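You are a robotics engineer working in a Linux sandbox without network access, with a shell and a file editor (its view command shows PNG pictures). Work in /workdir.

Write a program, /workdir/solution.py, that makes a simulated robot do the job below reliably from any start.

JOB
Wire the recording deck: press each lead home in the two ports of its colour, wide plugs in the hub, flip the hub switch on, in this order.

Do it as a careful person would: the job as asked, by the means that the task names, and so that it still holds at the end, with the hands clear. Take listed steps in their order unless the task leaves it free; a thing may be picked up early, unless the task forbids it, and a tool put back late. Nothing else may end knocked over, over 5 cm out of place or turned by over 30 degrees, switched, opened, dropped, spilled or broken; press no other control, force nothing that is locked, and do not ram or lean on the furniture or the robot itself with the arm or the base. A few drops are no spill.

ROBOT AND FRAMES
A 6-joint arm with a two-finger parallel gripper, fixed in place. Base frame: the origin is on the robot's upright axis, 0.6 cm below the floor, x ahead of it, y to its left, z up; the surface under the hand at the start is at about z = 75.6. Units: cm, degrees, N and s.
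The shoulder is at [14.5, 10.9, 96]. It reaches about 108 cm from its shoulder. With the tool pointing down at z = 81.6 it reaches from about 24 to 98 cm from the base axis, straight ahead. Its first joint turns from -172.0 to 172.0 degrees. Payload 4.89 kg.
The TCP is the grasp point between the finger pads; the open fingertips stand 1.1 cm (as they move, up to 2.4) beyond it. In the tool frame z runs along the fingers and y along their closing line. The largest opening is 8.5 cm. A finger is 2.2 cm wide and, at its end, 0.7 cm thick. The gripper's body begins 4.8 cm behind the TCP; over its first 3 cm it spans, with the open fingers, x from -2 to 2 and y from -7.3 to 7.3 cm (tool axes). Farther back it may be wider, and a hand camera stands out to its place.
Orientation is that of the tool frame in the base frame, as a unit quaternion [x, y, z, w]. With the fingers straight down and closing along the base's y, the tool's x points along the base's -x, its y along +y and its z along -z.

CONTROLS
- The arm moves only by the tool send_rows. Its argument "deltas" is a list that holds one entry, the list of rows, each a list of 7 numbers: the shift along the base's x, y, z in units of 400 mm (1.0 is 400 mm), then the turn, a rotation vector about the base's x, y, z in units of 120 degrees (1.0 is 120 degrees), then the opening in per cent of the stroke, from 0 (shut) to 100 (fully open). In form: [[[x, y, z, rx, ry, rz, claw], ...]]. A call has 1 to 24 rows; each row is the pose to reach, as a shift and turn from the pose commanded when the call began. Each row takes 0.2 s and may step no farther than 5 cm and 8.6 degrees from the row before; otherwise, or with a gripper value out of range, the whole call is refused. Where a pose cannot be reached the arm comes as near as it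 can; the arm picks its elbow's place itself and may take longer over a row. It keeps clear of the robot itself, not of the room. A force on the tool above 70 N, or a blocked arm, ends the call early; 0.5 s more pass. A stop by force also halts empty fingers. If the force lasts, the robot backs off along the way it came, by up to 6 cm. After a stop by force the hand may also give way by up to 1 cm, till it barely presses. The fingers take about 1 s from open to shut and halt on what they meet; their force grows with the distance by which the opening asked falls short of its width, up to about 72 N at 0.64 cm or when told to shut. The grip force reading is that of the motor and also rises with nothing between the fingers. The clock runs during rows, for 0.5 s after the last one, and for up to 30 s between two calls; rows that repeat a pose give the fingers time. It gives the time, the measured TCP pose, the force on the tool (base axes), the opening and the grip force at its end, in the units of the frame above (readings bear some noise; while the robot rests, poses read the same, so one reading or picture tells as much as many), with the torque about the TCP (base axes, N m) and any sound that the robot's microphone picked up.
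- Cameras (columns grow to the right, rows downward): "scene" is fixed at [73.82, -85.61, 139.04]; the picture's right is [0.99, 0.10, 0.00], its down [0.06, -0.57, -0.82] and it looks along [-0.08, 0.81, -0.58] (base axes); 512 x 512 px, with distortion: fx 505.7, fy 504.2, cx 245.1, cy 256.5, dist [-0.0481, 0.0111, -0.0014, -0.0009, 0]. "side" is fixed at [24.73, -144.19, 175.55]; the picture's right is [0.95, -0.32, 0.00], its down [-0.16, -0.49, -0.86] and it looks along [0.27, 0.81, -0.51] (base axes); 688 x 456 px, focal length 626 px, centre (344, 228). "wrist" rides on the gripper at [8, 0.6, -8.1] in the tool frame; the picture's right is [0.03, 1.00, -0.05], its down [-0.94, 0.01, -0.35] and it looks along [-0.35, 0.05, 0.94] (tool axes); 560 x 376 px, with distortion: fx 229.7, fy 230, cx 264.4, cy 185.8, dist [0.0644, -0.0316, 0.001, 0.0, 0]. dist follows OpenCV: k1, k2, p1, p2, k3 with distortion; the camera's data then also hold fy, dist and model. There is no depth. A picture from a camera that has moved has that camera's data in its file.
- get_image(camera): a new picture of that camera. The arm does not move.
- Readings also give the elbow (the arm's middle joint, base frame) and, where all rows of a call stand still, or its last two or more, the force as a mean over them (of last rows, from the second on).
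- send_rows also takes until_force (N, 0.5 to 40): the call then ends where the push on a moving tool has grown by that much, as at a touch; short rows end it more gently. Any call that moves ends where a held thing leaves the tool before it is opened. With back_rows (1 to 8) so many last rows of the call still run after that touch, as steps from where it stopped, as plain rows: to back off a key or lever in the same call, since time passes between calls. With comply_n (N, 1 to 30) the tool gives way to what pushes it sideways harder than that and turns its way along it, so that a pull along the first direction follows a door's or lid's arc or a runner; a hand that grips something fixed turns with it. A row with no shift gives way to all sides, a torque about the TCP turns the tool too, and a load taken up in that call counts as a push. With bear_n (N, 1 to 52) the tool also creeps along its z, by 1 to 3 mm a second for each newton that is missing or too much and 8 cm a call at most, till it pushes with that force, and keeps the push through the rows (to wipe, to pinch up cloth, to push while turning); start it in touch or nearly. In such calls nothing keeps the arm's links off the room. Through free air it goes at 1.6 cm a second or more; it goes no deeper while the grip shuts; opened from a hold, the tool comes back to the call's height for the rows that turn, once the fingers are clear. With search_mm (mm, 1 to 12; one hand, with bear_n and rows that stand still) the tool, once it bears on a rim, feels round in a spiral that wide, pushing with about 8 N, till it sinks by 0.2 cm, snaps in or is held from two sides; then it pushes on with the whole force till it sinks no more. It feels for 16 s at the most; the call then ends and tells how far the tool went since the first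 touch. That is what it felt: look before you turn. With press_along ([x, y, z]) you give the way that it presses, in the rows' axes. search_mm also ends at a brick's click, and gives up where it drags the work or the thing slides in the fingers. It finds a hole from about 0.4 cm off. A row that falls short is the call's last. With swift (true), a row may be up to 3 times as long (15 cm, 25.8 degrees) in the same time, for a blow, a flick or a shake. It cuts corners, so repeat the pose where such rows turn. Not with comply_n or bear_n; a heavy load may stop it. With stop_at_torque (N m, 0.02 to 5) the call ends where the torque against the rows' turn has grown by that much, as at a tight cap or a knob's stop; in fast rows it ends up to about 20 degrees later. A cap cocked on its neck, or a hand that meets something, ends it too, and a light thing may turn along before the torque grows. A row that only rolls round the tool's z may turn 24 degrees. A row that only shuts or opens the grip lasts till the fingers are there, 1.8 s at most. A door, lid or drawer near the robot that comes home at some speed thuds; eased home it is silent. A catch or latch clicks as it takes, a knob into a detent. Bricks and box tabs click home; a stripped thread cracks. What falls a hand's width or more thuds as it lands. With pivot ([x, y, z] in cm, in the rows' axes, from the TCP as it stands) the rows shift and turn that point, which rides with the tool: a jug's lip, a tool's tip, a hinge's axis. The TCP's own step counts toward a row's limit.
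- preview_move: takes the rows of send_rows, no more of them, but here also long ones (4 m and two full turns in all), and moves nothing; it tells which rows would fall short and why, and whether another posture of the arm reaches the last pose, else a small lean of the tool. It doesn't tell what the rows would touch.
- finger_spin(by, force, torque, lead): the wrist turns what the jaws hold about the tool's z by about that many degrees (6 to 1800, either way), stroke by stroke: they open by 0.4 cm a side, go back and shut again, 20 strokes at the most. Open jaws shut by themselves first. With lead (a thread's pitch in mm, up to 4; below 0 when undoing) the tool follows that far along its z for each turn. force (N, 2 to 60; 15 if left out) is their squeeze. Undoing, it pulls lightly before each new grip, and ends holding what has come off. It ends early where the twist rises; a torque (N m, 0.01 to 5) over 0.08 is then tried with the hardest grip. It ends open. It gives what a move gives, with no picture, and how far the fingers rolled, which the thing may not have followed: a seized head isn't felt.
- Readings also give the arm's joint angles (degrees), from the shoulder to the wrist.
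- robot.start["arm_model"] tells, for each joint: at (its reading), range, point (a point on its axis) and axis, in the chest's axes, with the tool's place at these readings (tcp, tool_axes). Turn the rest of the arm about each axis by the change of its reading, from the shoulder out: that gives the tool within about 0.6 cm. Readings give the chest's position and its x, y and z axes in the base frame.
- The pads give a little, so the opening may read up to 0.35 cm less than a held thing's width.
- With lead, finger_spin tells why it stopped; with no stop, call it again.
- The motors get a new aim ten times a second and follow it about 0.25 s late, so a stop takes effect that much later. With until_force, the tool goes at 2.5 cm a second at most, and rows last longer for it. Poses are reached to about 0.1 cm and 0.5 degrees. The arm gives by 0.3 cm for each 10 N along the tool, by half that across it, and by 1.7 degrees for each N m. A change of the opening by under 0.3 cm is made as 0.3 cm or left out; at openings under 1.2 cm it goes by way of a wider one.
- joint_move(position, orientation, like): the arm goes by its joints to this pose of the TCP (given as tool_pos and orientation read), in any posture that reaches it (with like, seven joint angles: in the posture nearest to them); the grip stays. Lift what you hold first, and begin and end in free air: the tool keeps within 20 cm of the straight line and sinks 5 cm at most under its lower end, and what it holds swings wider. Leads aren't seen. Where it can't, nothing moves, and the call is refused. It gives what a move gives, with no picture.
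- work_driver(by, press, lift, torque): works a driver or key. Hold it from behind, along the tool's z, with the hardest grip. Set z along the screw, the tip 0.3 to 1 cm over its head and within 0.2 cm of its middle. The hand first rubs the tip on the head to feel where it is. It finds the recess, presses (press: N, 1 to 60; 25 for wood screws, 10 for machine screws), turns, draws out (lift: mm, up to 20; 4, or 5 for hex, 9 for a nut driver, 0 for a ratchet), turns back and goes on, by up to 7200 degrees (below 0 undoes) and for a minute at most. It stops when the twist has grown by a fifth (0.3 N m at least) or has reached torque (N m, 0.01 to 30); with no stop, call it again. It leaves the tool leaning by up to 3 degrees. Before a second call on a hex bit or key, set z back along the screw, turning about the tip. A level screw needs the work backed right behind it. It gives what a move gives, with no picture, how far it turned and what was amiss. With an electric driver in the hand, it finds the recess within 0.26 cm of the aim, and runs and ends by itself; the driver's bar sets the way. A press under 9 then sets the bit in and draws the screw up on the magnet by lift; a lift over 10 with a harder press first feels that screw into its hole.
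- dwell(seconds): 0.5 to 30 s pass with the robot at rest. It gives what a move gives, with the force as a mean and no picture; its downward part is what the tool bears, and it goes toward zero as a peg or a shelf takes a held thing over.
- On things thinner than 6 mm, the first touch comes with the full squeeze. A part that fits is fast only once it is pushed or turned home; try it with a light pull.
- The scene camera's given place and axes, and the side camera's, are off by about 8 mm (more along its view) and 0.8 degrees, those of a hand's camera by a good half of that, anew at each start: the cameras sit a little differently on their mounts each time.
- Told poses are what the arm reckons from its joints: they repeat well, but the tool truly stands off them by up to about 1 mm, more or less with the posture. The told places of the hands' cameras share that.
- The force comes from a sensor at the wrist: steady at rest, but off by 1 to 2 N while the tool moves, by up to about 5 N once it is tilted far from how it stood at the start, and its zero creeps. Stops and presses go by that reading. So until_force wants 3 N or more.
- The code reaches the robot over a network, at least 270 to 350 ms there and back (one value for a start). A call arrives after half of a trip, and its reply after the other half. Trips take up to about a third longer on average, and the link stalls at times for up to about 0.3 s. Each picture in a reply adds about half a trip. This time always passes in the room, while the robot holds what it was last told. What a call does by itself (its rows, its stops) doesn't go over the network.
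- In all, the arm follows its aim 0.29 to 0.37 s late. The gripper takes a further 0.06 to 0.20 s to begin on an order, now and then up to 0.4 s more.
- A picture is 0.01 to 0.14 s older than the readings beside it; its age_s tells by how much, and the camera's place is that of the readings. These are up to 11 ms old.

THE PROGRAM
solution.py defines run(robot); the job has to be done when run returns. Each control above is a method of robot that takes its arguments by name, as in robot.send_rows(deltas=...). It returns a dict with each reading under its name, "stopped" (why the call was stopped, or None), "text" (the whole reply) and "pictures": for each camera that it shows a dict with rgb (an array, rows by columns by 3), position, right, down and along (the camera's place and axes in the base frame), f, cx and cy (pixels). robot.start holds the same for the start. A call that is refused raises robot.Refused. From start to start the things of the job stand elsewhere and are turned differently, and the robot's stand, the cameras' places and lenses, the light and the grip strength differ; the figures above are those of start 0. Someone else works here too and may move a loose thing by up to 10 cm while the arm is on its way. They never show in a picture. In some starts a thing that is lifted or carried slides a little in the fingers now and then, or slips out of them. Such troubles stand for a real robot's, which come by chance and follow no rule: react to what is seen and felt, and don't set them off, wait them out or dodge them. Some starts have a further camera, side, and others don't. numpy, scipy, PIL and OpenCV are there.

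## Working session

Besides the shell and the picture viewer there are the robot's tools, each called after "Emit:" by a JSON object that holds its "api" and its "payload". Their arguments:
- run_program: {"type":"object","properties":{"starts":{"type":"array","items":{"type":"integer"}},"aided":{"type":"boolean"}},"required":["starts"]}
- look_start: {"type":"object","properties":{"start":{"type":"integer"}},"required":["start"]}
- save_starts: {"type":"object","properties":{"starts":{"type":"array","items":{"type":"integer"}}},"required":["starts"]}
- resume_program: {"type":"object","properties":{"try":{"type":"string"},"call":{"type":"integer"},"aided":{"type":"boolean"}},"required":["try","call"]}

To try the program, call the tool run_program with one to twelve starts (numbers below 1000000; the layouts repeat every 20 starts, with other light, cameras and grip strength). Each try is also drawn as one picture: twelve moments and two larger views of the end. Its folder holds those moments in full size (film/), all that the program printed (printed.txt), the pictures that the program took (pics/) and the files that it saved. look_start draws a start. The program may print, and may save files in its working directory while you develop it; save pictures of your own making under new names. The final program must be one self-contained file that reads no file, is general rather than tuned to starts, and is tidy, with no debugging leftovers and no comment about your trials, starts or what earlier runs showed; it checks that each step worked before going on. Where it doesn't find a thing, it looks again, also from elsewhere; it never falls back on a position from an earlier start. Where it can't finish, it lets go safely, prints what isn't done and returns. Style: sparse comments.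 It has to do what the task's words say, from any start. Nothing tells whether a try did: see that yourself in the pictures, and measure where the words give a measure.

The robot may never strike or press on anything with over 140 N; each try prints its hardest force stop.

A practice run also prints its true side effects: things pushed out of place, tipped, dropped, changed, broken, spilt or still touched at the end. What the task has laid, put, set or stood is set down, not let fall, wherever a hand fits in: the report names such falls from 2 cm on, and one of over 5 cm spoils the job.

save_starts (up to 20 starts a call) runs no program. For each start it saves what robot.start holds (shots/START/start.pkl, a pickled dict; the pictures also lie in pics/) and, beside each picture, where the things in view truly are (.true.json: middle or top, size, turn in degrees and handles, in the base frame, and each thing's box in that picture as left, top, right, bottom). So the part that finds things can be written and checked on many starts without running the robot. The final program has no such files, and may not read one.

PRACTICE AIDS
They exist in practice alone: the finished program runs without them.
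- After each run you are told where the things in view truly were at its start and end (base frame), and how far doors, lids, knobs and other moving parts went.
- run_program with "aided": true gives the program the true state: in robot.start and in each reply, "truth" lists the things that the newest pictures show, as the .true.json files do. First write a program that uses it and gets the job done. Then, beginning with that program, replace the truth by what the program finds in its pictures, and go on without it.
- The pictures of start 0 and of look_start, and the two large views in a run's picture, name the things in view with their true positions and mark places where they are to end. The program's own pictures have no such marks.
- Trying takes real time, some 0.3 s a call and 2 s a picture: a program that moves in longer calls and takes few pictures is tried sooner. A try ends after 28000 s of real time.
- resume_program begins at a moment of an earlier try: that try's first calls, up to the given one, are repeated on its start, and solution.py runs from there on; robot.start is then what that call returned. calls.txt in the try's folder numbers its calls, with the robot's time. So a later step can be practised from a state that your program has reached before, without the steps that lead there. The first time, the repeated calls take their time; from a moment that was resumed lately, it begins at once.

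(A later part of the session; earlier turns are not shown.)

```bash
cd /workdir && ls && wc -l src/*.py && cat build.sh && cat src/g_job.py
```

```text
build.sh
ed.py
hd.py
pf.py
pics
rd.sh
rp.py
runs
shots
sm.py
solution.py
src
start0
t1.py
t10.py
t2.py
t3.py
t4.py
t5.py
t6.py
t7.py
t8.py
t9.py
tmp
tools.py
  103 src/a_geom.py
   51 src/b_deck.py
   75 src/c_arm.py
  210 src/d_ports.py
   84 src/dev.py
  336 src/e_plugs.py
  238 src/f_grasp.py
   87 src/f_plan.py
  491 src/g_job.py
   47 src/x1.py
   22 src/x2.py
   34 src/x3.py
 1778 total
#!/bin/sh
# build.sh dev|final
cd /workdir
if [ "$1" = final ]; then cat src/[a-h]_*.py | grep -v '#DEV$' > solution.py; else cat src/[a-h]_*.py src/dev.py > solution.py; fi
python -c "import ast;ast.parse(open('solution.py').read())" && wc -l solution.py


CARRY_Z = 4.4
CARRY_X = -8.0
TRAVEL_Z = 10.5
HANGING_Z = 27.5
TURNING_Y = 19.0
PROBE_FORCE, PRESS_FORCE = 8.0, 32.0
STIFFNESS = 30.0
SLIDER_TOP = 7.0
ROUNDS = 50
OVERVIEW = [(-15, y, 22) for y in (-28, -10, 8, 24)]
WIDE_SEARCH = [(-23, y, 24) for y in (24, 8, -9, -26, -38)] + [(-8, y, 22) for y in (-34, -17, 0, 16)]
LAYING_PATH = [(0, 22), (0.14, 20.5), (0.37, 18), (0.65, 14), (0.88, 7), (1, 1.2)]


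def mask_fixtures(view, deck):
    """Leaves in the view's free area only what may show loose leads."""
    mask = np.zeros(view.clear.shape, np.uint8)
    solids = [lattice((0.05, 7), (y, y + 4), (0, 7)).reshape(-1, 3) for y in range(-32, 32, 4)]
    solids += [seat(port)(part) for port in deck.seated for part in plug_parts(port.kind, 0.15)[:2]]
    for corners in solids:
        if ((corners - view.pose.p) @ view.pose.R[:, 2]).min() > 1:
            paint(view, corners, mask)
    view.free = view.clear * (1 - mask)
    return view


def best_fit(plug, views, spread, changes):
    """The best of several fits that begin at these changes of the plug's pose."""
    fits = [fit_plug(plug._replace(pose=plug.pose * change), views, plug.pose, spread) for change in changes]
    fits = [fit._replace(score=fit.score * coverage(fit, views, body_points(fit.kind)) ** 0.5) for fit in fits]
    return max(fits, key=lambda fit: fit.score - 0.15 * np.linalg.norm(fit.pose.p - plug.pose.p))


class Hand:
    """The moves that the job is made of."""

    def __init__(self, arm, deck):
        self.arm, self.deck = arm, deck

    def route(self, goal, **options):
        """Goes to the goal, by way of the deck's middle where the hand would sweep the wall."""
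        here = self.arm.pose
        if all(self.deck.fits(pose, 2, WALL_Y + 0.5) for pose in between(here, goal, 2, 8)):
            return self.arm.move(goal, **options)
        inward = [pose.shifted(y=min(TURNING_Y - pose.p[1], 0)) for pose in (here, goal)]
        return self.arm.move(*inward, goal, **options)

    def rise(self):
        """Takes the empty hand up; if a cord holds it back, it goes down again and opens wider."""
        here = self.arm.pose
        for gap in (None, 3, 6) if here.p[2] < TRAVEL_Z - 1 else ():
            if gap:
                self.arm.move(here.shifted(z=0.5), step=0.5, rest=4, gap=gap, until_force=6)
            if not self.arm.move(here.shifted(z=TRAVEL_Z - here.p[2]), step=1, rest=0, until_force=8):
                break
            note('   rise stopped', self.arm.force, extra(self.arm.reply)) #DEV

    def look_from(self, stations):
        self.rise()
        if abs(stations[0][1] - self.arm.pose.p[1]) > abs(stations[-1][1] - self.arm.pose.p[1]):
            stations = stations[::-1]
        views, axes = [], attitude(0, 3 + np.degrees(np.arcsin(self.arm.mount.R[0, 2])))
        for station in stations:
            self.route(Pose(station - axes @ self.arm.mount.p, axes), step=4.9, rest=2, gap=STROKE)
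            views.append(self.arm.look())
        return views

    def grip(self, tool, gap, leeway):
        """Comes down round something and shuts the fingers, unless they land too high."""
        arm = self.arm
        self.route(tool.shifted(z=5.5), gap=gap, rest=0 if arm.gap < 5 else 3)
        if not arm.move(tool.shifted(z=1.2), step=0.5, rest=0, until_force=6):
            arm.move(tool, step=0.25, until_force=5)
        note('   landed', arm.pose.p - tool.p, extra(arm.reply)) #DEV
        if arm.pose.p[2] - tool.p[2] > leeway:
            return False
        arm.move(gap=0, rest=3)
        note('   shut', arm.reply['opening'], arm.reply['gripper_force'], extra(arm.reply)) #DEV
        if arm.reply["opening"] < 0.08:
            self.release()
            return False
        return True

    def carry(self, goal):
        """Takes what is held to the goal, low over the deck; False if it snags or slips out."""
        here = self.arm.pose
        lifted = here.shifted(x=min(CARRY_X + 2 - here.p[0], 0), z=max(goal.p[2] - here.p[2], 0))
        stopped = (self.arm.move(lifted, step=0.5, rest=0, until_force=9)
                   or self.route(goal, step=2, rest=2, until_force=9))
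        note('   carried', self.arm.force, self.arm.reply['opening'], extra(self.arm.reply)) #DEV
        return not stopped

    def release(self):
        self.arm.move(gap=max(self.arm.reply["opening"] + 0.7, 1.3), rest=3)

    def lower(self, height):
        """Sets what is held down on the deck right below and lets go."""
        here = self.arm.pose
        self.arm.move(here.shifted(z=height - here.p[2]), step=0.4, until_force=5)
        self.release()

    def lay_loop(self, lead, place, goal):
        """Lifts a lead by the bend held at this place and lays it at the goal, plugs first."""
        arm, gripped = self.arm, self.arm.pose
        hold = place.inv() * gripped
        top = gripped.shifted(*(lead.ends.mean(0) - place.p)[:2] / 2, HANGING_Z)
        top.p[1] = min(top.p[1], max(gripped.p[1], TURNING_Y))
        if arm.move(top, step=2, rest=0, until_force=7) and np.linalg.norm(arm.force) > 3:
            note('   snagged', arm.pose.p, arm.force, extra(arm.reply)) #DEV
            arm.move(gripped.shifted(z=2), step=1)
        else:
            note('   up', arm.reply['opening'], arm.force, extra(arm.reply)) #DEV
            while goal[1] > 0 and not self.deck.fits(Pose(goal) * hold, PINCH_GAP):
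                goal = goal - (0, 0.5, 0)
            arm.move(top, step=1.5, rest=0)
            self.route(Pose((-4.5, goal[1], HANGING_Z)) * hold, step=2.2, rest=4)
            arm.move(*(Pose((-4.5 + share * (goal[0] + 4.5), goal[1], z)) * hold for share, z in LAYING_PATH),
                     step=1.3, rest=0)
        self.lower(gripped.p[2] + 0.1)

    def roll_over(self, plug):
        """Rolls a plug that lies on its side by a quarter turn, under the shut fingertips."""
        side = -np.sign(plug.pose.p[1] * plug.pose.R[1, 1])
        above = flat(plug.pose) * hand_at((0, -0.3 * side), 2.4, 180 * (abs(plug.pose.yaw) > 120), 0)
        self.arm.move(self.arm.pose.shifted(z=2.5), above, step=0.5, rest=0)
        self.arm.move(gap=0, rest=3)
        self.arm.move(above.shifted(z=2 * plug.kind.half_width - 2.6), step=0.2, until_force=4)
        self.arm.move((self.arm.frame.inv() * self.arm.aim).shifted(*1.7 * side * plug.pose.R[:2, 1]), step=0.2)
        note('   rolled', self.arm.force) #DEV

    def tap(self, home):
        """Where the deck slides under a steady push, a brisk one lets its own mass hold it."""
        arm = self.arm
        for stroke in (2.0, 3.2, 4.4):
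            touch = home.shifted(x=arm.pose.p[0] - home.p[0] + min(arm.force[0], 0) / 42)
            arm.move(touch.shifted(x=-0.2), step=0.3)
            arm.send([touch.shifted(x=share * stroke, z=-0.35) for share in (1, 0.45, 0.45)])
            note(f'      tap {stroke}', arm.pose.p - home.p, arm.force, arm.reply['opening'], extra(arm.reply)) #DEV
            if arm.heard("snap"):
                return True
        return False

    def push(self, home, tip, limit=PRESS_FORCE):
        """Pushes step by step, and harder only once the tip is in; True when the plug snaps home."""
        arm, last = self.arm, 0
        depth = max(arm.pose.p[0] - home.p[0] + 0.1, 0.15 - tip)
        for _ in range(14):
            stopped = arm.move(home.shifted(x=depth), step=0.2, rest=2)
            reached, force = arm.pose.p[0] - home.p[0], -arm.force[0]
            note(f'      {depth:.2f}', arm.pose.p - home.p, arm.force, arm.reply['opening'], extra(arm.reply)) #DEV
            if arm.heard("snap"):
                return True
            if stopped or force > limit - 2 or reached > 0.8 or (force > PROBE_FORCE and reached < 0.22 - tip):
                break
            if reached > 0.03 and 7 < force < min(last + 3, 22):
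                return self.tap(home)
            depth, last = depth + min((limit - force) / STIFFNESS, 0.35), force
        return False

    def press(self, port, hold, search, limit):
        """Brings the held plug before its port and presses it in; True once it is home."""
        arm, deck, width = self.arm, self.deck, 2 * port.kind.half_width
        for _ in range(3):
            entry = deck.entry(port, hold, width)
            if not entry:
                return False
            home = entry * hold.inv()
            before = home.shifted(x=-port.kind.tip - 0.4)
            above = before.shifted(x=-0.3, z=max(arm.pose.p[2] - before.p[2], 0))
            if not arm.move(above, before, step=0.5, until_force=5):
                break
            note('   blocked', arm.pose.p - before.p, arm.force, extra(arm.reply)) #DEV
            flank = arm.pose(hand_points(round(width, 1)))[:, 1].max()
            if flank > WALL_Y - 1.5 and arm.pose.p[1] < before.p[1] - 0.05:
                deck.wall_felt = flank - 0.2
        else:
            return False
        if search:
            arm.move(rest=3, bear_n=9, search_mm=6, press_along=arm.frame.R[:, 0].tolist())
            arm.aim = arm.measured()
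            note('   search', arm.pose.p - home.p, arm.force, arm.reply['opening'], extra(arm.reply, 100)) #DEV
            if arm.heard("snap"):
                return True
            home = home.shifted(0, *(arm.pose.p - home.p)[1:])
        return self.push(home, port.kind.tip, limit)

    def let_sit(self, port):
        self.arm.move(self.arm.pose)
        self.release()
        self.deck.seated.add(port)

    def press_again(self, port, plug):
        """Grips a plug that sits short of home in its port and pushes it in."""
        width = 2 * port.kind.half_width
        hold = hand_at((-0.45, 0), -0.45, 0, 8).inv()
        self.deck.seated.discard(port)
        home = (self.deck.entry(port, hold, width) or seat(port)) * hold.inv()
        if self.grip(home.shifted(x=plug.pose.p[0] - seat(port).p[0]), width + 0.8, 0.3):
            self.push(home, port.kind.tip)
        self.let_sit(port)


class Job(Hand):
    """Looks the deck over, does one step, and so on, until every plug is seen in its port."""

    def __init__(self, arm, deck):
        super().__init__(arm, deck)
        self.setbacks, self.shifts, self.repressed, self.levels = Counter(), Counter(), Counter(), Counter()
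        self.tried = []
        self.views, self.tops, self.plugs, self.leads = [], {}, [], []

    def follow_deck(self, views):
        """Keeps the frame on the deck, which may slide; False if its labels aren't found."""
        shift, agreeing = deck_shift(views, lattice(0, [port.y for port in self.deck.ports], PORT_Z))
        if agreeing >= 5:
            self.deck.frame = self.arm.frame = self.arm.frame * shift
        for view in views:
            read_colours(self.arm.place(view))
        return agreeing >= 5

    def plug_at(self, port, views):
        """The plug that the views show in this port, or None."""
        body = body_points(port.kind)
        views = sorted(views, key=lambda v: abs(v.pose.p[1] - port.y) - 30 * seen(v, seat(port)(body)).mean())[:2]
        plug = best_fit(Plug(port.colour, port.kind, seat(port), 0), views, (0.6, 0.08, 0.05, 2, 2, 2),
                        [Pose((x, 0, 0)) for x in (0, -0.5, -1)])
        shown = [coverage(plug, [view], body) for view in views]
        note(f'   seat {port.colour} {port.y:.1f}', plug.pose.p - seat(port).p, round(plug.score, 2), np.array(shown)) if abs(plug.pose.p[0] + 1.35) > 0.14 or plug.score < 0.35 or max(shown) < 0.8 or min(shown) < 0.45 else 0 #DEV
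        return plug if max(shown) > 0.55 and min(shown) > 0.3 else None

    def check_seats(self, views):
        """Forgets plugs that have left their ports and presses in one that is short; True if none is."""
        found = {port: plug for port in self.deck.seated if (plug := self.plug_at(port, views))}
        self.deck.seated = set(found)
        for port, plug in found.items():
            if plug.pose.p[0] < seat(port).p[0] - 0.18 and plug.score > 0.4 and self.repressed[port] < 2:
                note(f'  -> again {port.colour} {port.y:.1f}') #DEV
                self.repressed[port] += 1
                self.press_again(port, plug)
                return False
        return True

    def read_leads(self, views):
        """Finds the leads that aren't wired yet; True if all of them are in sight."""
        self.views = [mask_fixtures(view, self.deck) for view in views]
        self.tops = top_maps(self.views)
        self.plugs = find_plugs(self.views, self.tops, self.deck.vacant)
        colours = sorted({port.colour for port in self.deck.vacant})
        self.leads = [lead for c in colours if (lead := find_lead(c, self.tops[c], self.plugs))]
        return len(self.leads) == len(colours)

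    def grasp_for(self, plug, port, close=(), seen_as=None):
        others = [other for other in self.plugs if other is not plug]
        return plan_grasp(seen_as or plug, port, others, [*close, *self.views], self.deck, self.tried)

    def options(self, lead):
        """The lead's loose plugs, each with its port and grasp, the best to begin with first."""
        ports = sorted((port for port in self.deck.vacant if port.colour == lead.colour), key=lambda p: p.y)
        options = []
        for plug in sorted(lead.plugs, key=lambda plug: plug.pose.p[1]):
            port = next(port for port in ports if port.kind == plug.kind)
            ports.remove(port)
            grasp = self.grasp_for(plug, port)
            cost = grasp.cost + 0.01 * abs(plug.pose.p[1] - port.y) + 0.5 * self.setbacks[port]
            if not grasp.firm:
                cost += 0.5 * free_spots(plug.colour, plug.pose.p, self.leads, self.tops, self.deck)[1][0]
            for mate in (other for other in lead.plugs if other is not plug):
                apart = abs(mate.pose.p[1] - port.y)
                cost += grasp.firm * (2.5 * ramp(apart, 3.5, 1.5) + 0.12 * max(apart - 18, 0))
            note(f'   {plug.kind.name}', plug.pose.p, f'{plug.pose.yaw:.0f} score {plug.score:.2f} grasp {grasp.cost:.1f} cost {cost:.1f}') #DEV
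            if grasp.cost < 6:
                options.append((cost, plug, port, grasp))
        return [option[1:] for option in sorted(options, key=lambda option: option[0])]

    def pick(self, plug, port, grasp):
        """Looks again from close by and grips the plug; returns it with the grasp used, or None."""
        arm = self.arm
        self.route(grasp.tool.shifted(z=TRAVEL_Z - grasp.tool.p[2]), gap=4.5, rest=0)
        arm.move(grasp.tool.shifted(z=5.5), step=2, rest=2)
        close = mask_fixtures(read_colours(arm.look()), self.deck)
        again = best_fit(plug, [close], (0.4, 0.4, 0.03, 1, 1, 12), [Pose()])
        note('   close', (plug.pose.inv() * again.pose).p, round(again.pose.yaw - plug.pose.yaw), round(again.score, 2)) #DEV
        if again.score < 0.2:
            return None
        grasp = self.grasp_for(plug, port, [close], again)
        if not grasp.tool:
            return None
        show_grasp(self, again, grasp, close) #DEV
        return (again, grasp) if self.grip(grasp.tool, grasp.gap + 0.05, 0.45 if grasp.on_body else 0.25) else None

    def lay_aside(self, plug, gripped):
        """Lays the plug down in a free place, pointing at the ports as far as the wrist allows."""
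        hold = plug.pose.inv() * gripped
        level = plug.pose.p[2] - on_ground(plug.pose.p)[2]
        spots = free_spots(plug.colour, plug.pose.p, self.leads, self.tops, self.deck)[0]
        for spot, share in product(spots, (1, 0.7, 0.4, 0)):
            turn = -share * plug.pose.yaw
            tool = Pose((*spot[:2], level), rot("z", turn) @ plug.pose.R) * hold
            if abs(heading(gripped) + turn) < 175 and self.deck.fits(tool, 2.4):
                note('   aside', spot[:2], share) #DEV
                self.carry(tool.shifted(z=CARRY_Z - 1))
                break
        self.lower(gripped.p[2] + 0.05)

    def held(self, plug, hold):
        """The plug's pose in the tool frame, corrected if a new picture shows that it has slid."""
        view = read_colours(self.arm.look())
        plug = plug._replace(pose=self.arm.pose * hold)
        changes = [Pose((x, 0, 0), rot("y", pitch)) for x in (0, -0.6, 0.6) for pitch in (0, -15, 15)]
        kept = best_fit(plug, [view], (0.08, 0.05, 0.03, 1, 1.5, 2), [Pose()])
        slid = best_fit(plug, [view], (0.3, 0.05, 0.06, 1, 5, 2), changes)
        fit = slid if slid.score > max(kept.score + 0.05, 0.4) else kept
        show_held(self, kept, hold, slid, view) #DEV
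        return centred(fit.pose, self.arm.pose)

    def wire(self, plug, port, grasp):
        """One go at a plug: it ends in its port or on the deck. True if that was the plan."""
        arm = self.arm
        picked = self.pick(plug, port, grasp)
        if not picked:
            return False
        (plug, grasp), gripped = picked, arm.pose
        misfit = (arm.reply["opening"] - 2 * plug.kind.half_width) / (0.06 + 0.015 * self.setbacks[port])
        if grasp.firm and misfit < -1:
            self.release()
            self.roll_over(plug)
            return False
        if not grasp.firm or misfit > 1:
            self.lay_aside(plug, gripped)
            return not grasp.firm
        hold = centred(plug.pose, gripped)
        waiting = Pose((CARRY_X, min(port.y, 25), CARRY_Z)) * hold.inv()
        if not self.carry(waiting) or arm.reply["opening"] < 0.8:
            self.lower(gripped.p[2])
            return False
        for search in (False, True):
            hold = self.held(plug, hold)
            pressed = self.press(port, hold, search, PRESS_FORCE + 10 * min(self.setbacks[port], 2))
            if pressed or arm.move(arm.pose.shifted(x=-2.5), step=0.4, rest=0, until_force=11):
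                self.let_sit(port)
                return pressed
            arm.move(waiting, step=1, rest=2)
        self.lay_aside(plug, gripped)
        return False

    def pinch(self, lead, wish):
        """Grips the cord near where the wish costs least; returns that place, or None."""
        x, y, _ = lead.cord[wish(lead.cord).argmin()]
        close = read_colours(self.look_from([(min(x, -11), min(y, 24), 19)])[0])
        cost, place, tool = plan_pinch(lead, wish, close, self.deck, self.tried)
        note(f'   pinch {cost:.1f}', np.array([x, y]), *((place.p, round(place.yaw), round(heading(tool))) if tool else ())) #DEV
        if cost > 4:
            return None
        show_pinch(tool, close) #DEV
        self.tried.append(tool)
        return place if self.grip(tool, PINCH_GAP, 0.3) else None

    def relocate(self, lead, middle, leeway):
        """Moves a whole lead, by the bend of its loop, to about this y."""
        reach = distance_to(lead.ends, lead.cord)
        bend = reach[reach < LOOP_LENGTH + 3].max()
        goal = loop_place(lead.colour, middle, leeway, self.tops)
        note(f'  -> move {lead.colour}', goal[:2]) #DEV
        self.shifts[lead.colour] += 1
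        place = self.pinch(lead, lambda points: 0.6 * abs(distance_to(lead.ends, points) - bend))
        if place:
            self.lay_loop(lead, place, goal)
        return bool(place)

    def tug(self, lead):
        """Draws an end that can't be made out or reached into the open, by its cord."""
        note(f'  -> tug {lead.colour}') #DEV
        place = self.pinch(lead, lambda points: 0.2 * abs(distance_to(lead.ends, points) - 5))
        if place:
            gripped = self.arm.pose
            end = lead.ends[distance_to(place.p[None], lead.ends).argmin()]
            for spot in free_spots(lead.colour, end, self.leads, self.tops, self.deck)[0]:
                tool = gripped.shifted(*(spot - end)[:2])
                if self.deck.fits(tool, PINCH_GAP):
                    self.carry(tool.shifted(z=CARRY_Z))
                    break
            self.lower(gripped.p[2] + 0.05)
        return bool(place)

    def advance(self, lead, piled):
        """Does the next step toward wiring this lead; True if it went as planned."""
        options, span = self.options(lead), self.deck.span(lead.colour)
        easy = sum(grasp.cost < 1 for _, _, grasp in options) == 2
        if not self.deck.begun(lead.colour) and self.shifts[lead.colour] < 3 + self.setbacks[lead.colour] / 2:
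            if remote(lead.lane, span) > 0.5 or (piled and not easy):
                return self.relocate(lead, span.mean(), 8)
        if not options:
            return self.tug(lead)
        plug, port, grasp = options[0]
        note(f'  -> {plug.kind.name} {plug.colour} to {port.y:.1f}') #DEV
        if self.wire(plug, port, grasp):
            return True
        self.setbacks[port] += 1
        self.tried.append(grasp.tool)
        return False

    def step(self):
        leads = self.leads
        levels = np.array([self.levels[lead.colour] for lead in leads])
        efforts = np.array([1 + 0.5 * self.shifts[lead.colour] + (lead.cord[:, 1].max() > 28) for lead in leads])
        lead, berth = plan_work(leads, levels, efforts, self.deck)
        if berth is None:
            stack = stacking(np.array([other.lane for other in leads]), levels)
            done = self.advance(lead, stack[:, [other is lead for other in leads]].max() > 0.5)
        else:
            done = self.relocate(lead, berth, 2.5)
        if done:
            self.levels[lead.colour] = max(self.levels.values(), default=0) + 1
        else:
            note('   FAILED') #DEV
            self.setbacks[lead.colour] += 1

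    def wire_all(self):
        for _ in range(ROUNDS):
            views = self.look_from(OVERVIEW)
            note(f'round {_} call {ncalls()} t {self.arm.reply["time"]:.0f} seated {len(self.deck.seated)}') #DEV
            self.follow_deck(views)
            keep_state(self) #DEV
            if not self.check_seats(views):
                continue
            in_sight = self.read_leads(views)
            show_round(self, views, self.plugs) #DEV
            if not self.deck.vacant:
                return True
            if _ >= DEV_ROUNDS: return False #DEV
            if not in_sight:
                self.read_leads(views + [read_colours(view) for view in self.look_from(WIDE_SEARCH)])
            if not self.leads:
                break
            self.step()
        return False

    def find_slider(self):
        """The middle of the red slider on top of the hub, or None."""
        cells = lattice(np.arange(1, 6.5, CELL), np.arange(-HUB_HALF, HUB_HALF, CELL), SLIDER_TOP - 0.2)
        views = []
        for stations in ([(-3, y, 23) for y in (0, -12)], [(-6, y, 26) for y in (-6, 6)]):
            views += [read_colours(view) for view in self.look_from(stations)]
            blobs, count = ndimage.label(hull(views, cells, lambda v: v.member["red"]) > 0.5)
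            sizes = np.bincount(blobs.ravel())[1:]
            if count and sizes.max() > 50:
                note('  slider', cells[blobs == sizes.argmax() + 1].mean(0), sizes) #DEV
                return cells[blobs == sizes.argmax() + 1].mean(0)
        return None

    def switch_on(self):
        arm = self.arm
        first = slider = self.find_slider()
        for force in (12, 25, 40):
            if slider is None:
                break
            beside = Pose((slider[0], slider[1] + 2.2, SLIDER_TOP - 1.2 + SHUT_REACH), attitude())
            arm.move(beside.shifted(z=4), gap=0, rest=5)
            arm.move(beside, step=0.5, until_force=5)
            arm.move(beside.shifted(y=first[1] - slider[1] - 5.5), step=0.2, until_force=force)
            note('  pushed', arm.pose.p - beside.p, arm.force, extra(arm.reply)) #DEV
            arm.move(arm.pose.shifted(y=0.6))
            slider = self.find_slider()
            if slider is not None and first[1] - slider[1] > 2:
                return True
        return False


def read_ports(arm):
    places, views, _ = survey(arm)
    middle = Pose((0, places[3:9, 1].mean(), 0))
    arm.frame = arm.frame * middle
    views = [read_colours(arm.place(view)) for view in views]
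    ports = []
    for place in middle.inv()(places):
        colour = label_colour(views, place)
        ports.append(Port(colour, LEADS[colour][int(abs(place[1]) > HUB_HALF)], place[1]))
    return ports


def run(robot):
    arm = Arm(robot)
    arm.frame, _ = find_deck([View(robot.start["pictures"][c]) for c in ("scene", "wrist")])
    ports = read_ports(arm)
    job = Job(arm, Deck(arm.frame, ports))
    register(job) #DEV
    if job.wire_all():
        print("all seated; switch", job.switch_on())
    job.rise()
```

Emit:
{"api": "run_program", "payload": {"starts": [0,1,2,3,5,6,8,10], "aided": true}}

```text
start 0: the program ran to its end; ended at 1166 s after 478 calls; force stops 0; side effects: none; picture: runs/013_start0/film.png
truly, at the start (base frame, cm): red lead middle [72.9, -19.7, 77.0]; wide red plug middle [82.7, -25.2, 77.2], turned -99.0 degrees; narrow red plug middle [78.8, -27.9, 77.2], turned -125.0 degrees; yellow lead middle [81.9, 14.6, 77.0]; wide yellow plug middle [90.8, 8.2, 77.2], turned -145.0 degrees; narrow yellow plug middle [88.7, 6.3, 77.2], turned -133.0 degrees; green lead middle [64.1, -41.5, 77.1]; wide green plug middle [71.7, -41.0, 77.2], turned -112.0 degrees; narrow green plug middle [75.8, -40.3, 77.3], turned -117.0 degrees; white lead middle [75.3, -12.3, 77.1]; wide white plug middle [85.7, -14.2, 77.2], turned -57.0 degrees; narrow white plug middle [85.0, -9.7, 77.2], turned -80.0 degrees; orange lead middle [69.0, -27.1, 77.1]; round orange plug middle [80.0, -30.7, 77.3], turned -110.0 degrees; round orange plug middle [77.8, -33.3, 77.3], turned -108.0 degrees; blue lead middle [73.6, -2.6, 77.0]
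truly, at the end (base frame, cm): red lead middle [76.7, -18.5, 77.0]; wide red plug middle [84.9, -25.5, 77.2], turned -114.0 degrees; narrow red plug middle [81.4, -28.2, 77.2], turned -144.0 degrees; yellow lead middle [85.7, 13.9, 77.0]; wide yellow plug middle [94.2, 7.2, 77.2], turned -149.0 degrees; narrow yellow plug middle [92.4, 5.4, 77.2], turned -137.0 degrees; green lead middle [84.3, -4.2, 77.7]; wide green plug middle [93.4, -10.6, 79.1], turned -114.0 degrees; narrow green plug middle [85.6, -15.4, 77.2], turned 175.0 degrees; white lead middle [65.1, -36.3, 77.3]; wide white plug middle [75.9, -41.4, 77.7], turned -100.0 degrees; narrow white plug middle [72.8, -40.7, 77.2], turned -106.0 degrees; orange lead middle [72.1, -25.5, 77.1]; round orange plug middle [82.3, -30.8, 77.3], turned -116.0 degrees; round orange plug middle [80.0, -33.2, 77.3], turned -124.0 degrees; blue lead middle [65.4, -38.2, 77.1]

start 1: the program ran to its end; ended at 1759 s after 742 calls; force stops 0; side effects: rd panel was pushed out of place; rd panel hangs over the edge; picture: runs/013_start1/film.png
truly, at the start (base frame, cm): red lead middle [60.0, -14.6, 75.7]; wide red plug middle [71.0, -14.4, 75.9], turned -97.0 degrees; narrow red plug middle [70.4, -18.6, 75.9], turned -97.0 degrees; yellow lead middle [65.3, 18.4, 75.7]; wide yellow plug middle [76.2, 17.3, 75.9], turned -106.0 degrees; narrow yellow plug middle [75.3, 14.5, 75.9], turned -118.0 degrees; green lead middle [60.8, -29.7, 76.0]; wide green plug middle [71.4, -36.1, 75.9], turned -121.0 degrees; narrow green plug middle [64.3, -39.4, 75.9], turned -137.0 degrees; white lead middle [64.3, -5.4, 75.7]; wide white plug middle [75.2, -5.2, 75.9], turned -111.0 degrees; narrow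 white plug middle [74.2, -11.2, 75.9], turned -123.0 degrees; orange lead middle [58.6, -25.1, 75.7]; round orange plug middle [71.3, -23.5, 76.0], turned -90.0 degrees; round orange plug middle [67.5, -29.7, 76.0], turned -99.0 degrees; blue lead middle [64.7, 0.5, 75.8]
truly, at the end (base frame, cm): red lead middle [72.6, -10.7, 75.9]; wide red plug middle [82.5, -15.4, 76.0], turned -125.0 degrees; narrow red plug middle [80.3, -18.8, 76.0], turned -126.0 degrees; yellow lead middle [84.9, -3.1, 76.2]; wide yellow plug middle [94.7, -12.5, 77.7], turned -130.0 degrees; narrow yellow plug middle [90.0, 6.6, 76.0], turned -91.0 degrees; green lead middle [89.2, -2.9, 76.8]; wide green plug middle [96.7, -9.8, 77.7], turned -128.0 degrees; narrow green plug middle [99.9, -5.1, 77.6], turned -116.0 degrees; white lead middle [63.3, -30.9, 76.1]; wide white plug middle [74.7, -29.6, 76.0], turned -111.0 degrees; narrow white plug middle [71.8, -39.8, 76.1], turned -128.0 degrees; orange lead middle [68.8, -19.3, 76.0]; round orange plug middle [79.5, -23.9, 76.1], turned -124.0 degrees; round orange plug middle [75.8, -28.1, 76.1], turned -135.0 degrees; blue lead middle [61.6, -31.9, 75.6]

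start 2: the program ran to its end; ended at 1295 s after 553 calls; force stops 0; side effects: none; picture: runs/013_start2/film.png
truly, at the start (base frame, cm): red lead middle [72.7, -12.0, 76.0]; wide red plug middle [82.4, -5.8, 76.2], turned -56.0 degrees; narrow red plug middle [81.9, -8.4, 76.2], turned -44.0 degrees; yellow lead middle [75.0, 17.0, 76.0]; wide yellow plug middle [85.8, 20.1, 76.2], turned -79.0 degrees; narrow yellow plug middle [85.7, 15.8, 76.2], turned -94.0 degrees; green lead middle [67.8, -31.9, 76.0]; wide green plug middle [78.7, -28.3, 76.2], turned -66.0 degrees; narrow green plug middle [78.2, -36.7, 76.2], turned -100.0 degrees; white lead middle [69.7, 0.0, 76.0]; wide white plug middle [80.4, -2.1, 76.2], turned -110.0 degrees; narrow white plug middle [79.8, -4.0, 76.2], turned -99.0 degrees; orange lead middle [66.3, -20.9, 76.0]; round orange plug middle [80.1, -21.2, 76.3], turned -108.0 degrees; round orange plug middle [71.4, -25.2, 76.3], turned -61.0 degrees; blue lead middle [72.9, 6.0, 76.0]
truly, at the end (base frame, cm): red lead middle [71.0, 21.3, 76.0]; wide red plug middle [81.5, 23.6, 76.2], turned -99.0 degrees; narrow red plug middle [82.0, 17.2, 76.2], turned -88.0 degrees; yellow lead middle [77.0, 6.5, 77.1]; wide yellow plug middle [84.5, -2.4, 78.2], turned -99.0 degrees; narrow yellow plug middle [86.6, 13.2, 78.1], turned -96.0 degrees; green lead middle [80.1, -0.6, 77.4]; wide green plug middle [84.9, 0.9, 78.1], turned -98.0 degrees; narrow green plug middle [85.2, 6.3, 78.5], turned -80.0 degrees; white lead middle [74.0, -13.5, 77.1]; wide white plug middle [82.5, -15.9, 78.1], turned -97.0 degrees; narrow white plug middle [81.6, -21.8, 78.1], turned -100.0 degrees; orange lead middle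 [71.9, -18.7, 76.7]; round orange plug middle [83.3, -12.6, 78.1], turned -98.0 degrees; round orange plug middle [81.1, -27.9, 78.2], turned -98.0 degrees; blue lead middle [65.0, -32.4, 76.0]

start 3: the program ran to its end; ended at 1180 s after 521 calls; force stops 0; side effects: none; picture: runs/013_start3/film.png
truly, at the start (base frame, cm): red lead middle [41.6, 45.8, 75.5]; wide red plug middle [47.0, 55.7, 75.7], turned -45.0 degrees; narrow red plug middle [49.9, 52.7, 75.7], turned -44.0 degrees; yellow lead middle [19.1, 74.0, 75.4]; wide yellow plug middle [29.5, 78.1, 75.7], turned -112.0 degrees; narrow yellow plug middle [29.8, 71.0, 75.7], turned -100.0 degrees; green lead middle [57.9, 30.9, 75.5]; wide green plug middle [58.2, 41.0, 75.7], turned -36.0 degrees; narrow green plug middle [65.9, 40.3, 75.7], turned -11.0 degrees; white lead middle [36.1, 54.5, 75.7]; wide white plug middle [44.8, 62.7, 75.8], turned -18.0 degrees; narrow white plug middle [42.5, 59.8, 75.7], turned -36.0 degrees; orange lead middle [47.5, 40.2, 75.5]; round orange plug middle [53.4, 50.8, 75.8], turned -39.0 degrees; round orange plug middle [58.4, 43.8, 75.8], turned -65.0 degrees; blue lead middle [30.3, 62.2, 75.5]
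truly, at the end (base frame, cm): red lead middle [36.6, 67.9, 76.7]; wide red plug middle [49.5, 65.5, 77.6], turned -57.0 degrees; narrow red plug middle [34.0, 80.9, 75.9], turned -15.0 degrees; yellow lead middle [35.9, 69.6, 76.4]; wide yellow plug middle [47.4, 68.1, 77.6], turned -56.0 degrees; narrow yellow plug middle [37.8, 80.7, 77.7], turned -51.0 degrees; green lead middle [35.4, 67.6, 76.2]; wide green plug middle [45.4, 70.9, 77.6], turned -55.0 degrees; narrow green plug middle [41.8, 75.2, 77.7], turned -45.0 degrees; white lead middle [54.1, 31.8, 75.4]; wide white plug middle [61.6, 42.0, 75.7], turned -26.0 degrees; narrow white plug middle [64.5, 32.4, 74.5], turned -60.0 degrees; orange lead middle [47.2, 43.5, 75.5]; round orange plug middle [54.5, 52.9, 75.8], turned -49.0 degrees; round orange plug middle [58.7, 45.8, 75.8], turned -71.0 degrees; blue lead middle [56.5, 31.3, 75.2]

start 5: the program ran to its end; ended at 1386 s after 565 calls; force stops 0; side effects: rd green a on the floor; rd green b on the floor; picture: runs/013_start5/film.png
truly, at the start (base frame, cm): red lead middle [59.5, -4.0, 75.8]; wide red plug middle [69.8, 0.9, 76.0], turned -78.0 degrees; narrow red plug middle [70.3, -3.7, 76.0], turned -73.0 degrees; yellow lead middle [60.4, 27.6, 75.8]; wide yellow plug middle [71.9, 26.7, 76.0], turned -99.0 degrees; narrow yellow plug middle [70.0, 24.4, 76.0], turned -91.0 degrees; green lead middle [59.3, -27.0, 75.8]; wide green plug middle [66.3, -20.9, 76.0], turned -76.0 degrees; narrow green plug middle [72.5, -26.5, 76.0], turned -77.0 degrees; white lead middle [62.7, 10.6, 75.8]; wide white plug middle [72.7, 4.5, 76.0], turned -139.0 degrees; narrow white plug middle [69.8, 4.3, 76.0], turned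 -105.0 degrees; orange lead middle [55.3, -10.3, 75.8]; round orange plug middle [66.6, -12.0, 76.1], turned -118.0 degrees; round orange plug middle [64.4, -16.0, 76.1], turned -133.0 degrees; blue lead middle [62.2, 19.5, 75.8]
truly, at the end (base frame, cm): red lead middle [47.2, -2.8, 74.7]; wide red plug middle [48.9, 6.0, 74.9], turned -56.0 degrees; narrow red plug middle [59.7, 3.0, 76.0], turned -65.0 degrees; yellow lead middle [64.6, 29.6, 75.8]; wide yellow plug middle [75.2, 26.9, 76.0], turned -117.0 degrees; green lead middle [44.5, 11.1, -0.2]; wide green plug middle [33.4, 9.4, -0.2], turned -76.0 degrees; narrow green plug middle [36.8, 6.2, -0.1], turned -22.0 degrees; white lead middle [56.1, -24.7, 75.9]; wide white plug middle [63.8, -19.3, 76.0], turned -101.0 degrees; narrow white plug middle [69.2, -27.1, 76.1], turned -88.0 degrees; orange lead middle [56.1, 13.7, 75.6]; round orange plug middle [63.9, 18.8, 76.1], turned -97.0 degrees; round orange plug middle [69.0, 12.4, 76.1], turned -105.0 degrees; blue lead middle [58.1, -23.1, 75.8]; round blue plug middle [69.7, -22.8, 76.1], turned -104.0 degrees

start 6: the program ran to its end; ended at 1206 s after 499 calls; force stops 0; side effects: none; picture: runs/013_start6/film.png
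truly, at the start (base frame, cm): red lead middle [58.8, 16.9, 76.8]; wide red plug middle [67.9, 24.9, 76.9], turned -27.0 degrees; narrow red plug middle [65.1, 22.5, 76.9], turned -36.0 degrees; yellow lead middle [51.5, 46.9, 76.9]; wide yellow plug middle [61.3, 53.1, 76.9], turned -50.0 degrees; narrow yellow plug middle [58.9, 53.0, 76.9], turned -41.0 degrees; green lead middle [55.7, 1.3, 76.7]; wide green plug middle [66.9, 1.8, 76.9], turned -96.0 degrees; narrow green plug middle [65.5, -2.0, 76.9], turned -112.0 degrees; white lead middle [53.2, 34.0, 76.7]; wide white plug middle [62.4, 35.2, 76.9], turned -128.0 degrees; narrow white plug middle [64.9, 31.2, 76.9], turned -96.0 degrees; orange lead middle [56.1, 9.3, 76.8]; round orange plug middle [64.9, 13.4, 77.0], turned -92.0 degrees; round orange plug middle [69.0, 7.1, 77.0], turned -98.0 degrees; blue lead middle [52.4, 41.9, 76.7]
truly, at the end (base frame, cm): red lead middle [60.4, 18.6, 76.8]; wide red plug middle [70.4, 24.6, 77.0], turned -49.0 degrees; narrow red plug middle [67.8, 24.1, 76.9], turned -35.0 degrees; yellow lead middle [50.1, 48.0, 76.8]; wide yellow plug middle [61.3, 48.4, 77.0], turned -92.0 degrees; narrow yellow plug middle [59.6, 49.8, 76.9], turned -61.0 degrees; green lead middle [60.1, 35.3, 77.0]; wide green plug middle [71.7, 36.2, 78.8], turned -86.0 degrees; narrow green plug middle [65.9, 43.1, 76.9], turned -45.0 degrees; white lead middle [59.0, -0.5, 76.7]; wide white plug middle [66.7, 7.1, 76.9], turned -95.0 degrees; narrow white plug middle [71.7, -3.6, 76.9], turned -83.0 degrees; orange lead middle [57.3, 11.3, 76.8]; round orange plug middle [66.9, 14.8, 77.0], turned -92.0 degrees; round orange plug middle [69.5, 8.1, 77.0], turned -102.0 degrees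; blue lead middle [57.8, -1.7, 76.4]

start 8: the program ran to its end; ended at 1363 s after 546 calls; force stops 0; side effects: none; picture: runs/013_start8/film.png
truly, at the start (base frame, cm): red lead middle [65.5, -3.9, 77.4]; wide red plug middle [75.5, -8.9, 77.6], turned -137.0 degrees; narrow red plug middle [71.2, -13.8, 77.6], turned -135.0 degrees; yellow lead middle [69.6, 17.4, 77.5]; wide yellow plug middle [81.0, 19.6, 77.6], turned -54.0 degrees; narrow yellow plug middle [77.3, 21.6, 77.6], turned -34.0 degrees; green lead middle [58.1, -32.3, 77.3]; wide green plug middle [64.4, -23.1, 77.6], turned -56.0 degrees; narrow green plug middle [71.1, -33.8, 77.6], turned -90.0 degrees; white lead middle [66.8, 5.2, 77.4]; wide white plug middle [76.7, -1.3, 77.6], turned -135.0 degrees; narrow white plug middle [73.6, -1.3, 77.6], turned -107.0 degrees; orange lead middle [59.4, -17.5, 77.4]; round orange plug middle [70.1, -19.2, 77.7], turned -108.0 degrees; round orange plug middle [70.3, -21.0, 77.7], turned -100.0 degrees; blue lead middle [63.5, 15.1, 77.6]
truly, at the end (base frame, cm): red lead middle [65.4, 24.2, 77.2]; wide red plug middle [76.9, 26.1, 77.6], turned -105.0 degrees; narrow red plug middle [74.4, 16.8, 77.9], turned -107.0 degrees; yellow lead middle [72.1, 17.2, 77.5]; wide yellow plug middle [82.9, 19.4, 77.7], turned -62.0 degrees; narrow yellow plug middle [80.0, 22.5, 77.6], turned -28.0 degrees; green lead middle [74.2, 10.7, 77.4]; wide green plug middle [84.4, 10.6, 77.6], turned -107.0 degrees; narrow green plug middle [85.3, 8.6, 77.6], turned -87.0 degrees; white lead middle [67.1, -13.9, 78.4]; wide white plug middle [78.5, -13.4, 79.6], turned -103.0 degrees; narrow white plug middle [76.6, -19.4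, 79.6], turned -98.0 degrees; orange lead middle [61.1, -0.6, 77.5]; round orange plug middle [71.1, 2.3, 77.7], turned -99.0 degrees; round orange plug middle [73.2, -4.6, 77.7], turned -97.0 degrees; blue lead middle [61.8, 2.8, 77.4]

start 10: the program ran to its end; ended at 1264 s after 556 calls; force stops 0; side effects: none; picture: runs/013_start10/film.png
truly, at the start (base frame, cm): red lead middle [63.9, -1.6, 77.2]; wide red plug middle [74.0, 4.0, 77.4], turned -80.0 degrees; narrow red plug middle [74.9, -3.1, 77.4], turned -64.0 degrees; yellow lead middle [62.9, 30.5, 77.3]; wide yellow plug middle [73.5, 33.7, 77.4], turned -72.0 degrees; narrow yellow plug middle [71.1, 36.5, 77.4], turned -74.0 degrees; green lead middle [70.1, -26.0, 76.9]; wide green plug middle [72.2, -17.4, 77.4], turned -41.0 degrees; narrow green plug middle [78.5, -17.1, 77.4], turned -68.0 degrees; white lead middle [64.4, 6.4, 77.3]; wide white plug middle [75.5, 9.1, 77.4], turned -58.0 degrees; narrow white plug middle [73.4, 9.9, 77.4], turned -69.0 degrees; orange lead middle [62.9, -7.8, 77.2]; round orange plug middle [75.1, -5.9, 77.5], turned -87.0 degrees; round orange plug middle [71.2, -13.7, 77.5], turned -137.0 degrees; blue lead middle [64.4, 18.2, 77.2]
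truly, at the end (base frame, cm): red lead middle [70.4, 21.3, 79.1]; wide red plug middle [78.9, 9.4, 79.3], turned -86.0 degrees; narrow red plug middle [76.3, 34.9, 79.3], turned -81.0 degrees; yellow lead middle [69.1, 20.1, 78.1]; wide yellow plug middle [78.6, 12.8, 79.3], turned -89.0 degrees; narrow yellow plug middle [76.9, 28.5, 79.3], turned -83.0 degrees; green lead middle [69.4, 14.7, 77.9]; wide green plug middle [78.3, 16.1, 79.3], turned -85.0 degrees; narrow green plug middle [77.6, 22.0, 79.3], turned -84.0 degrees; white lead middle [69.5, -5.0, 78.1]; wide white plug middle [79.9, -0.9, 79.4], turned -82.0 degrees; narrow white plug middle [80.4, -6.8, 79.3], turned -84.0 degrees; orange lead middle [73.6, -4.5, 79.4]; round orange plug middle [79.8, 2.6, 79.4], turned -85.0 degrees; round orange plug middle [81.3, -12.8, 79.3], turned -85.0 degrees; blue lead middle [65.3, -20.9, 77.2]
```

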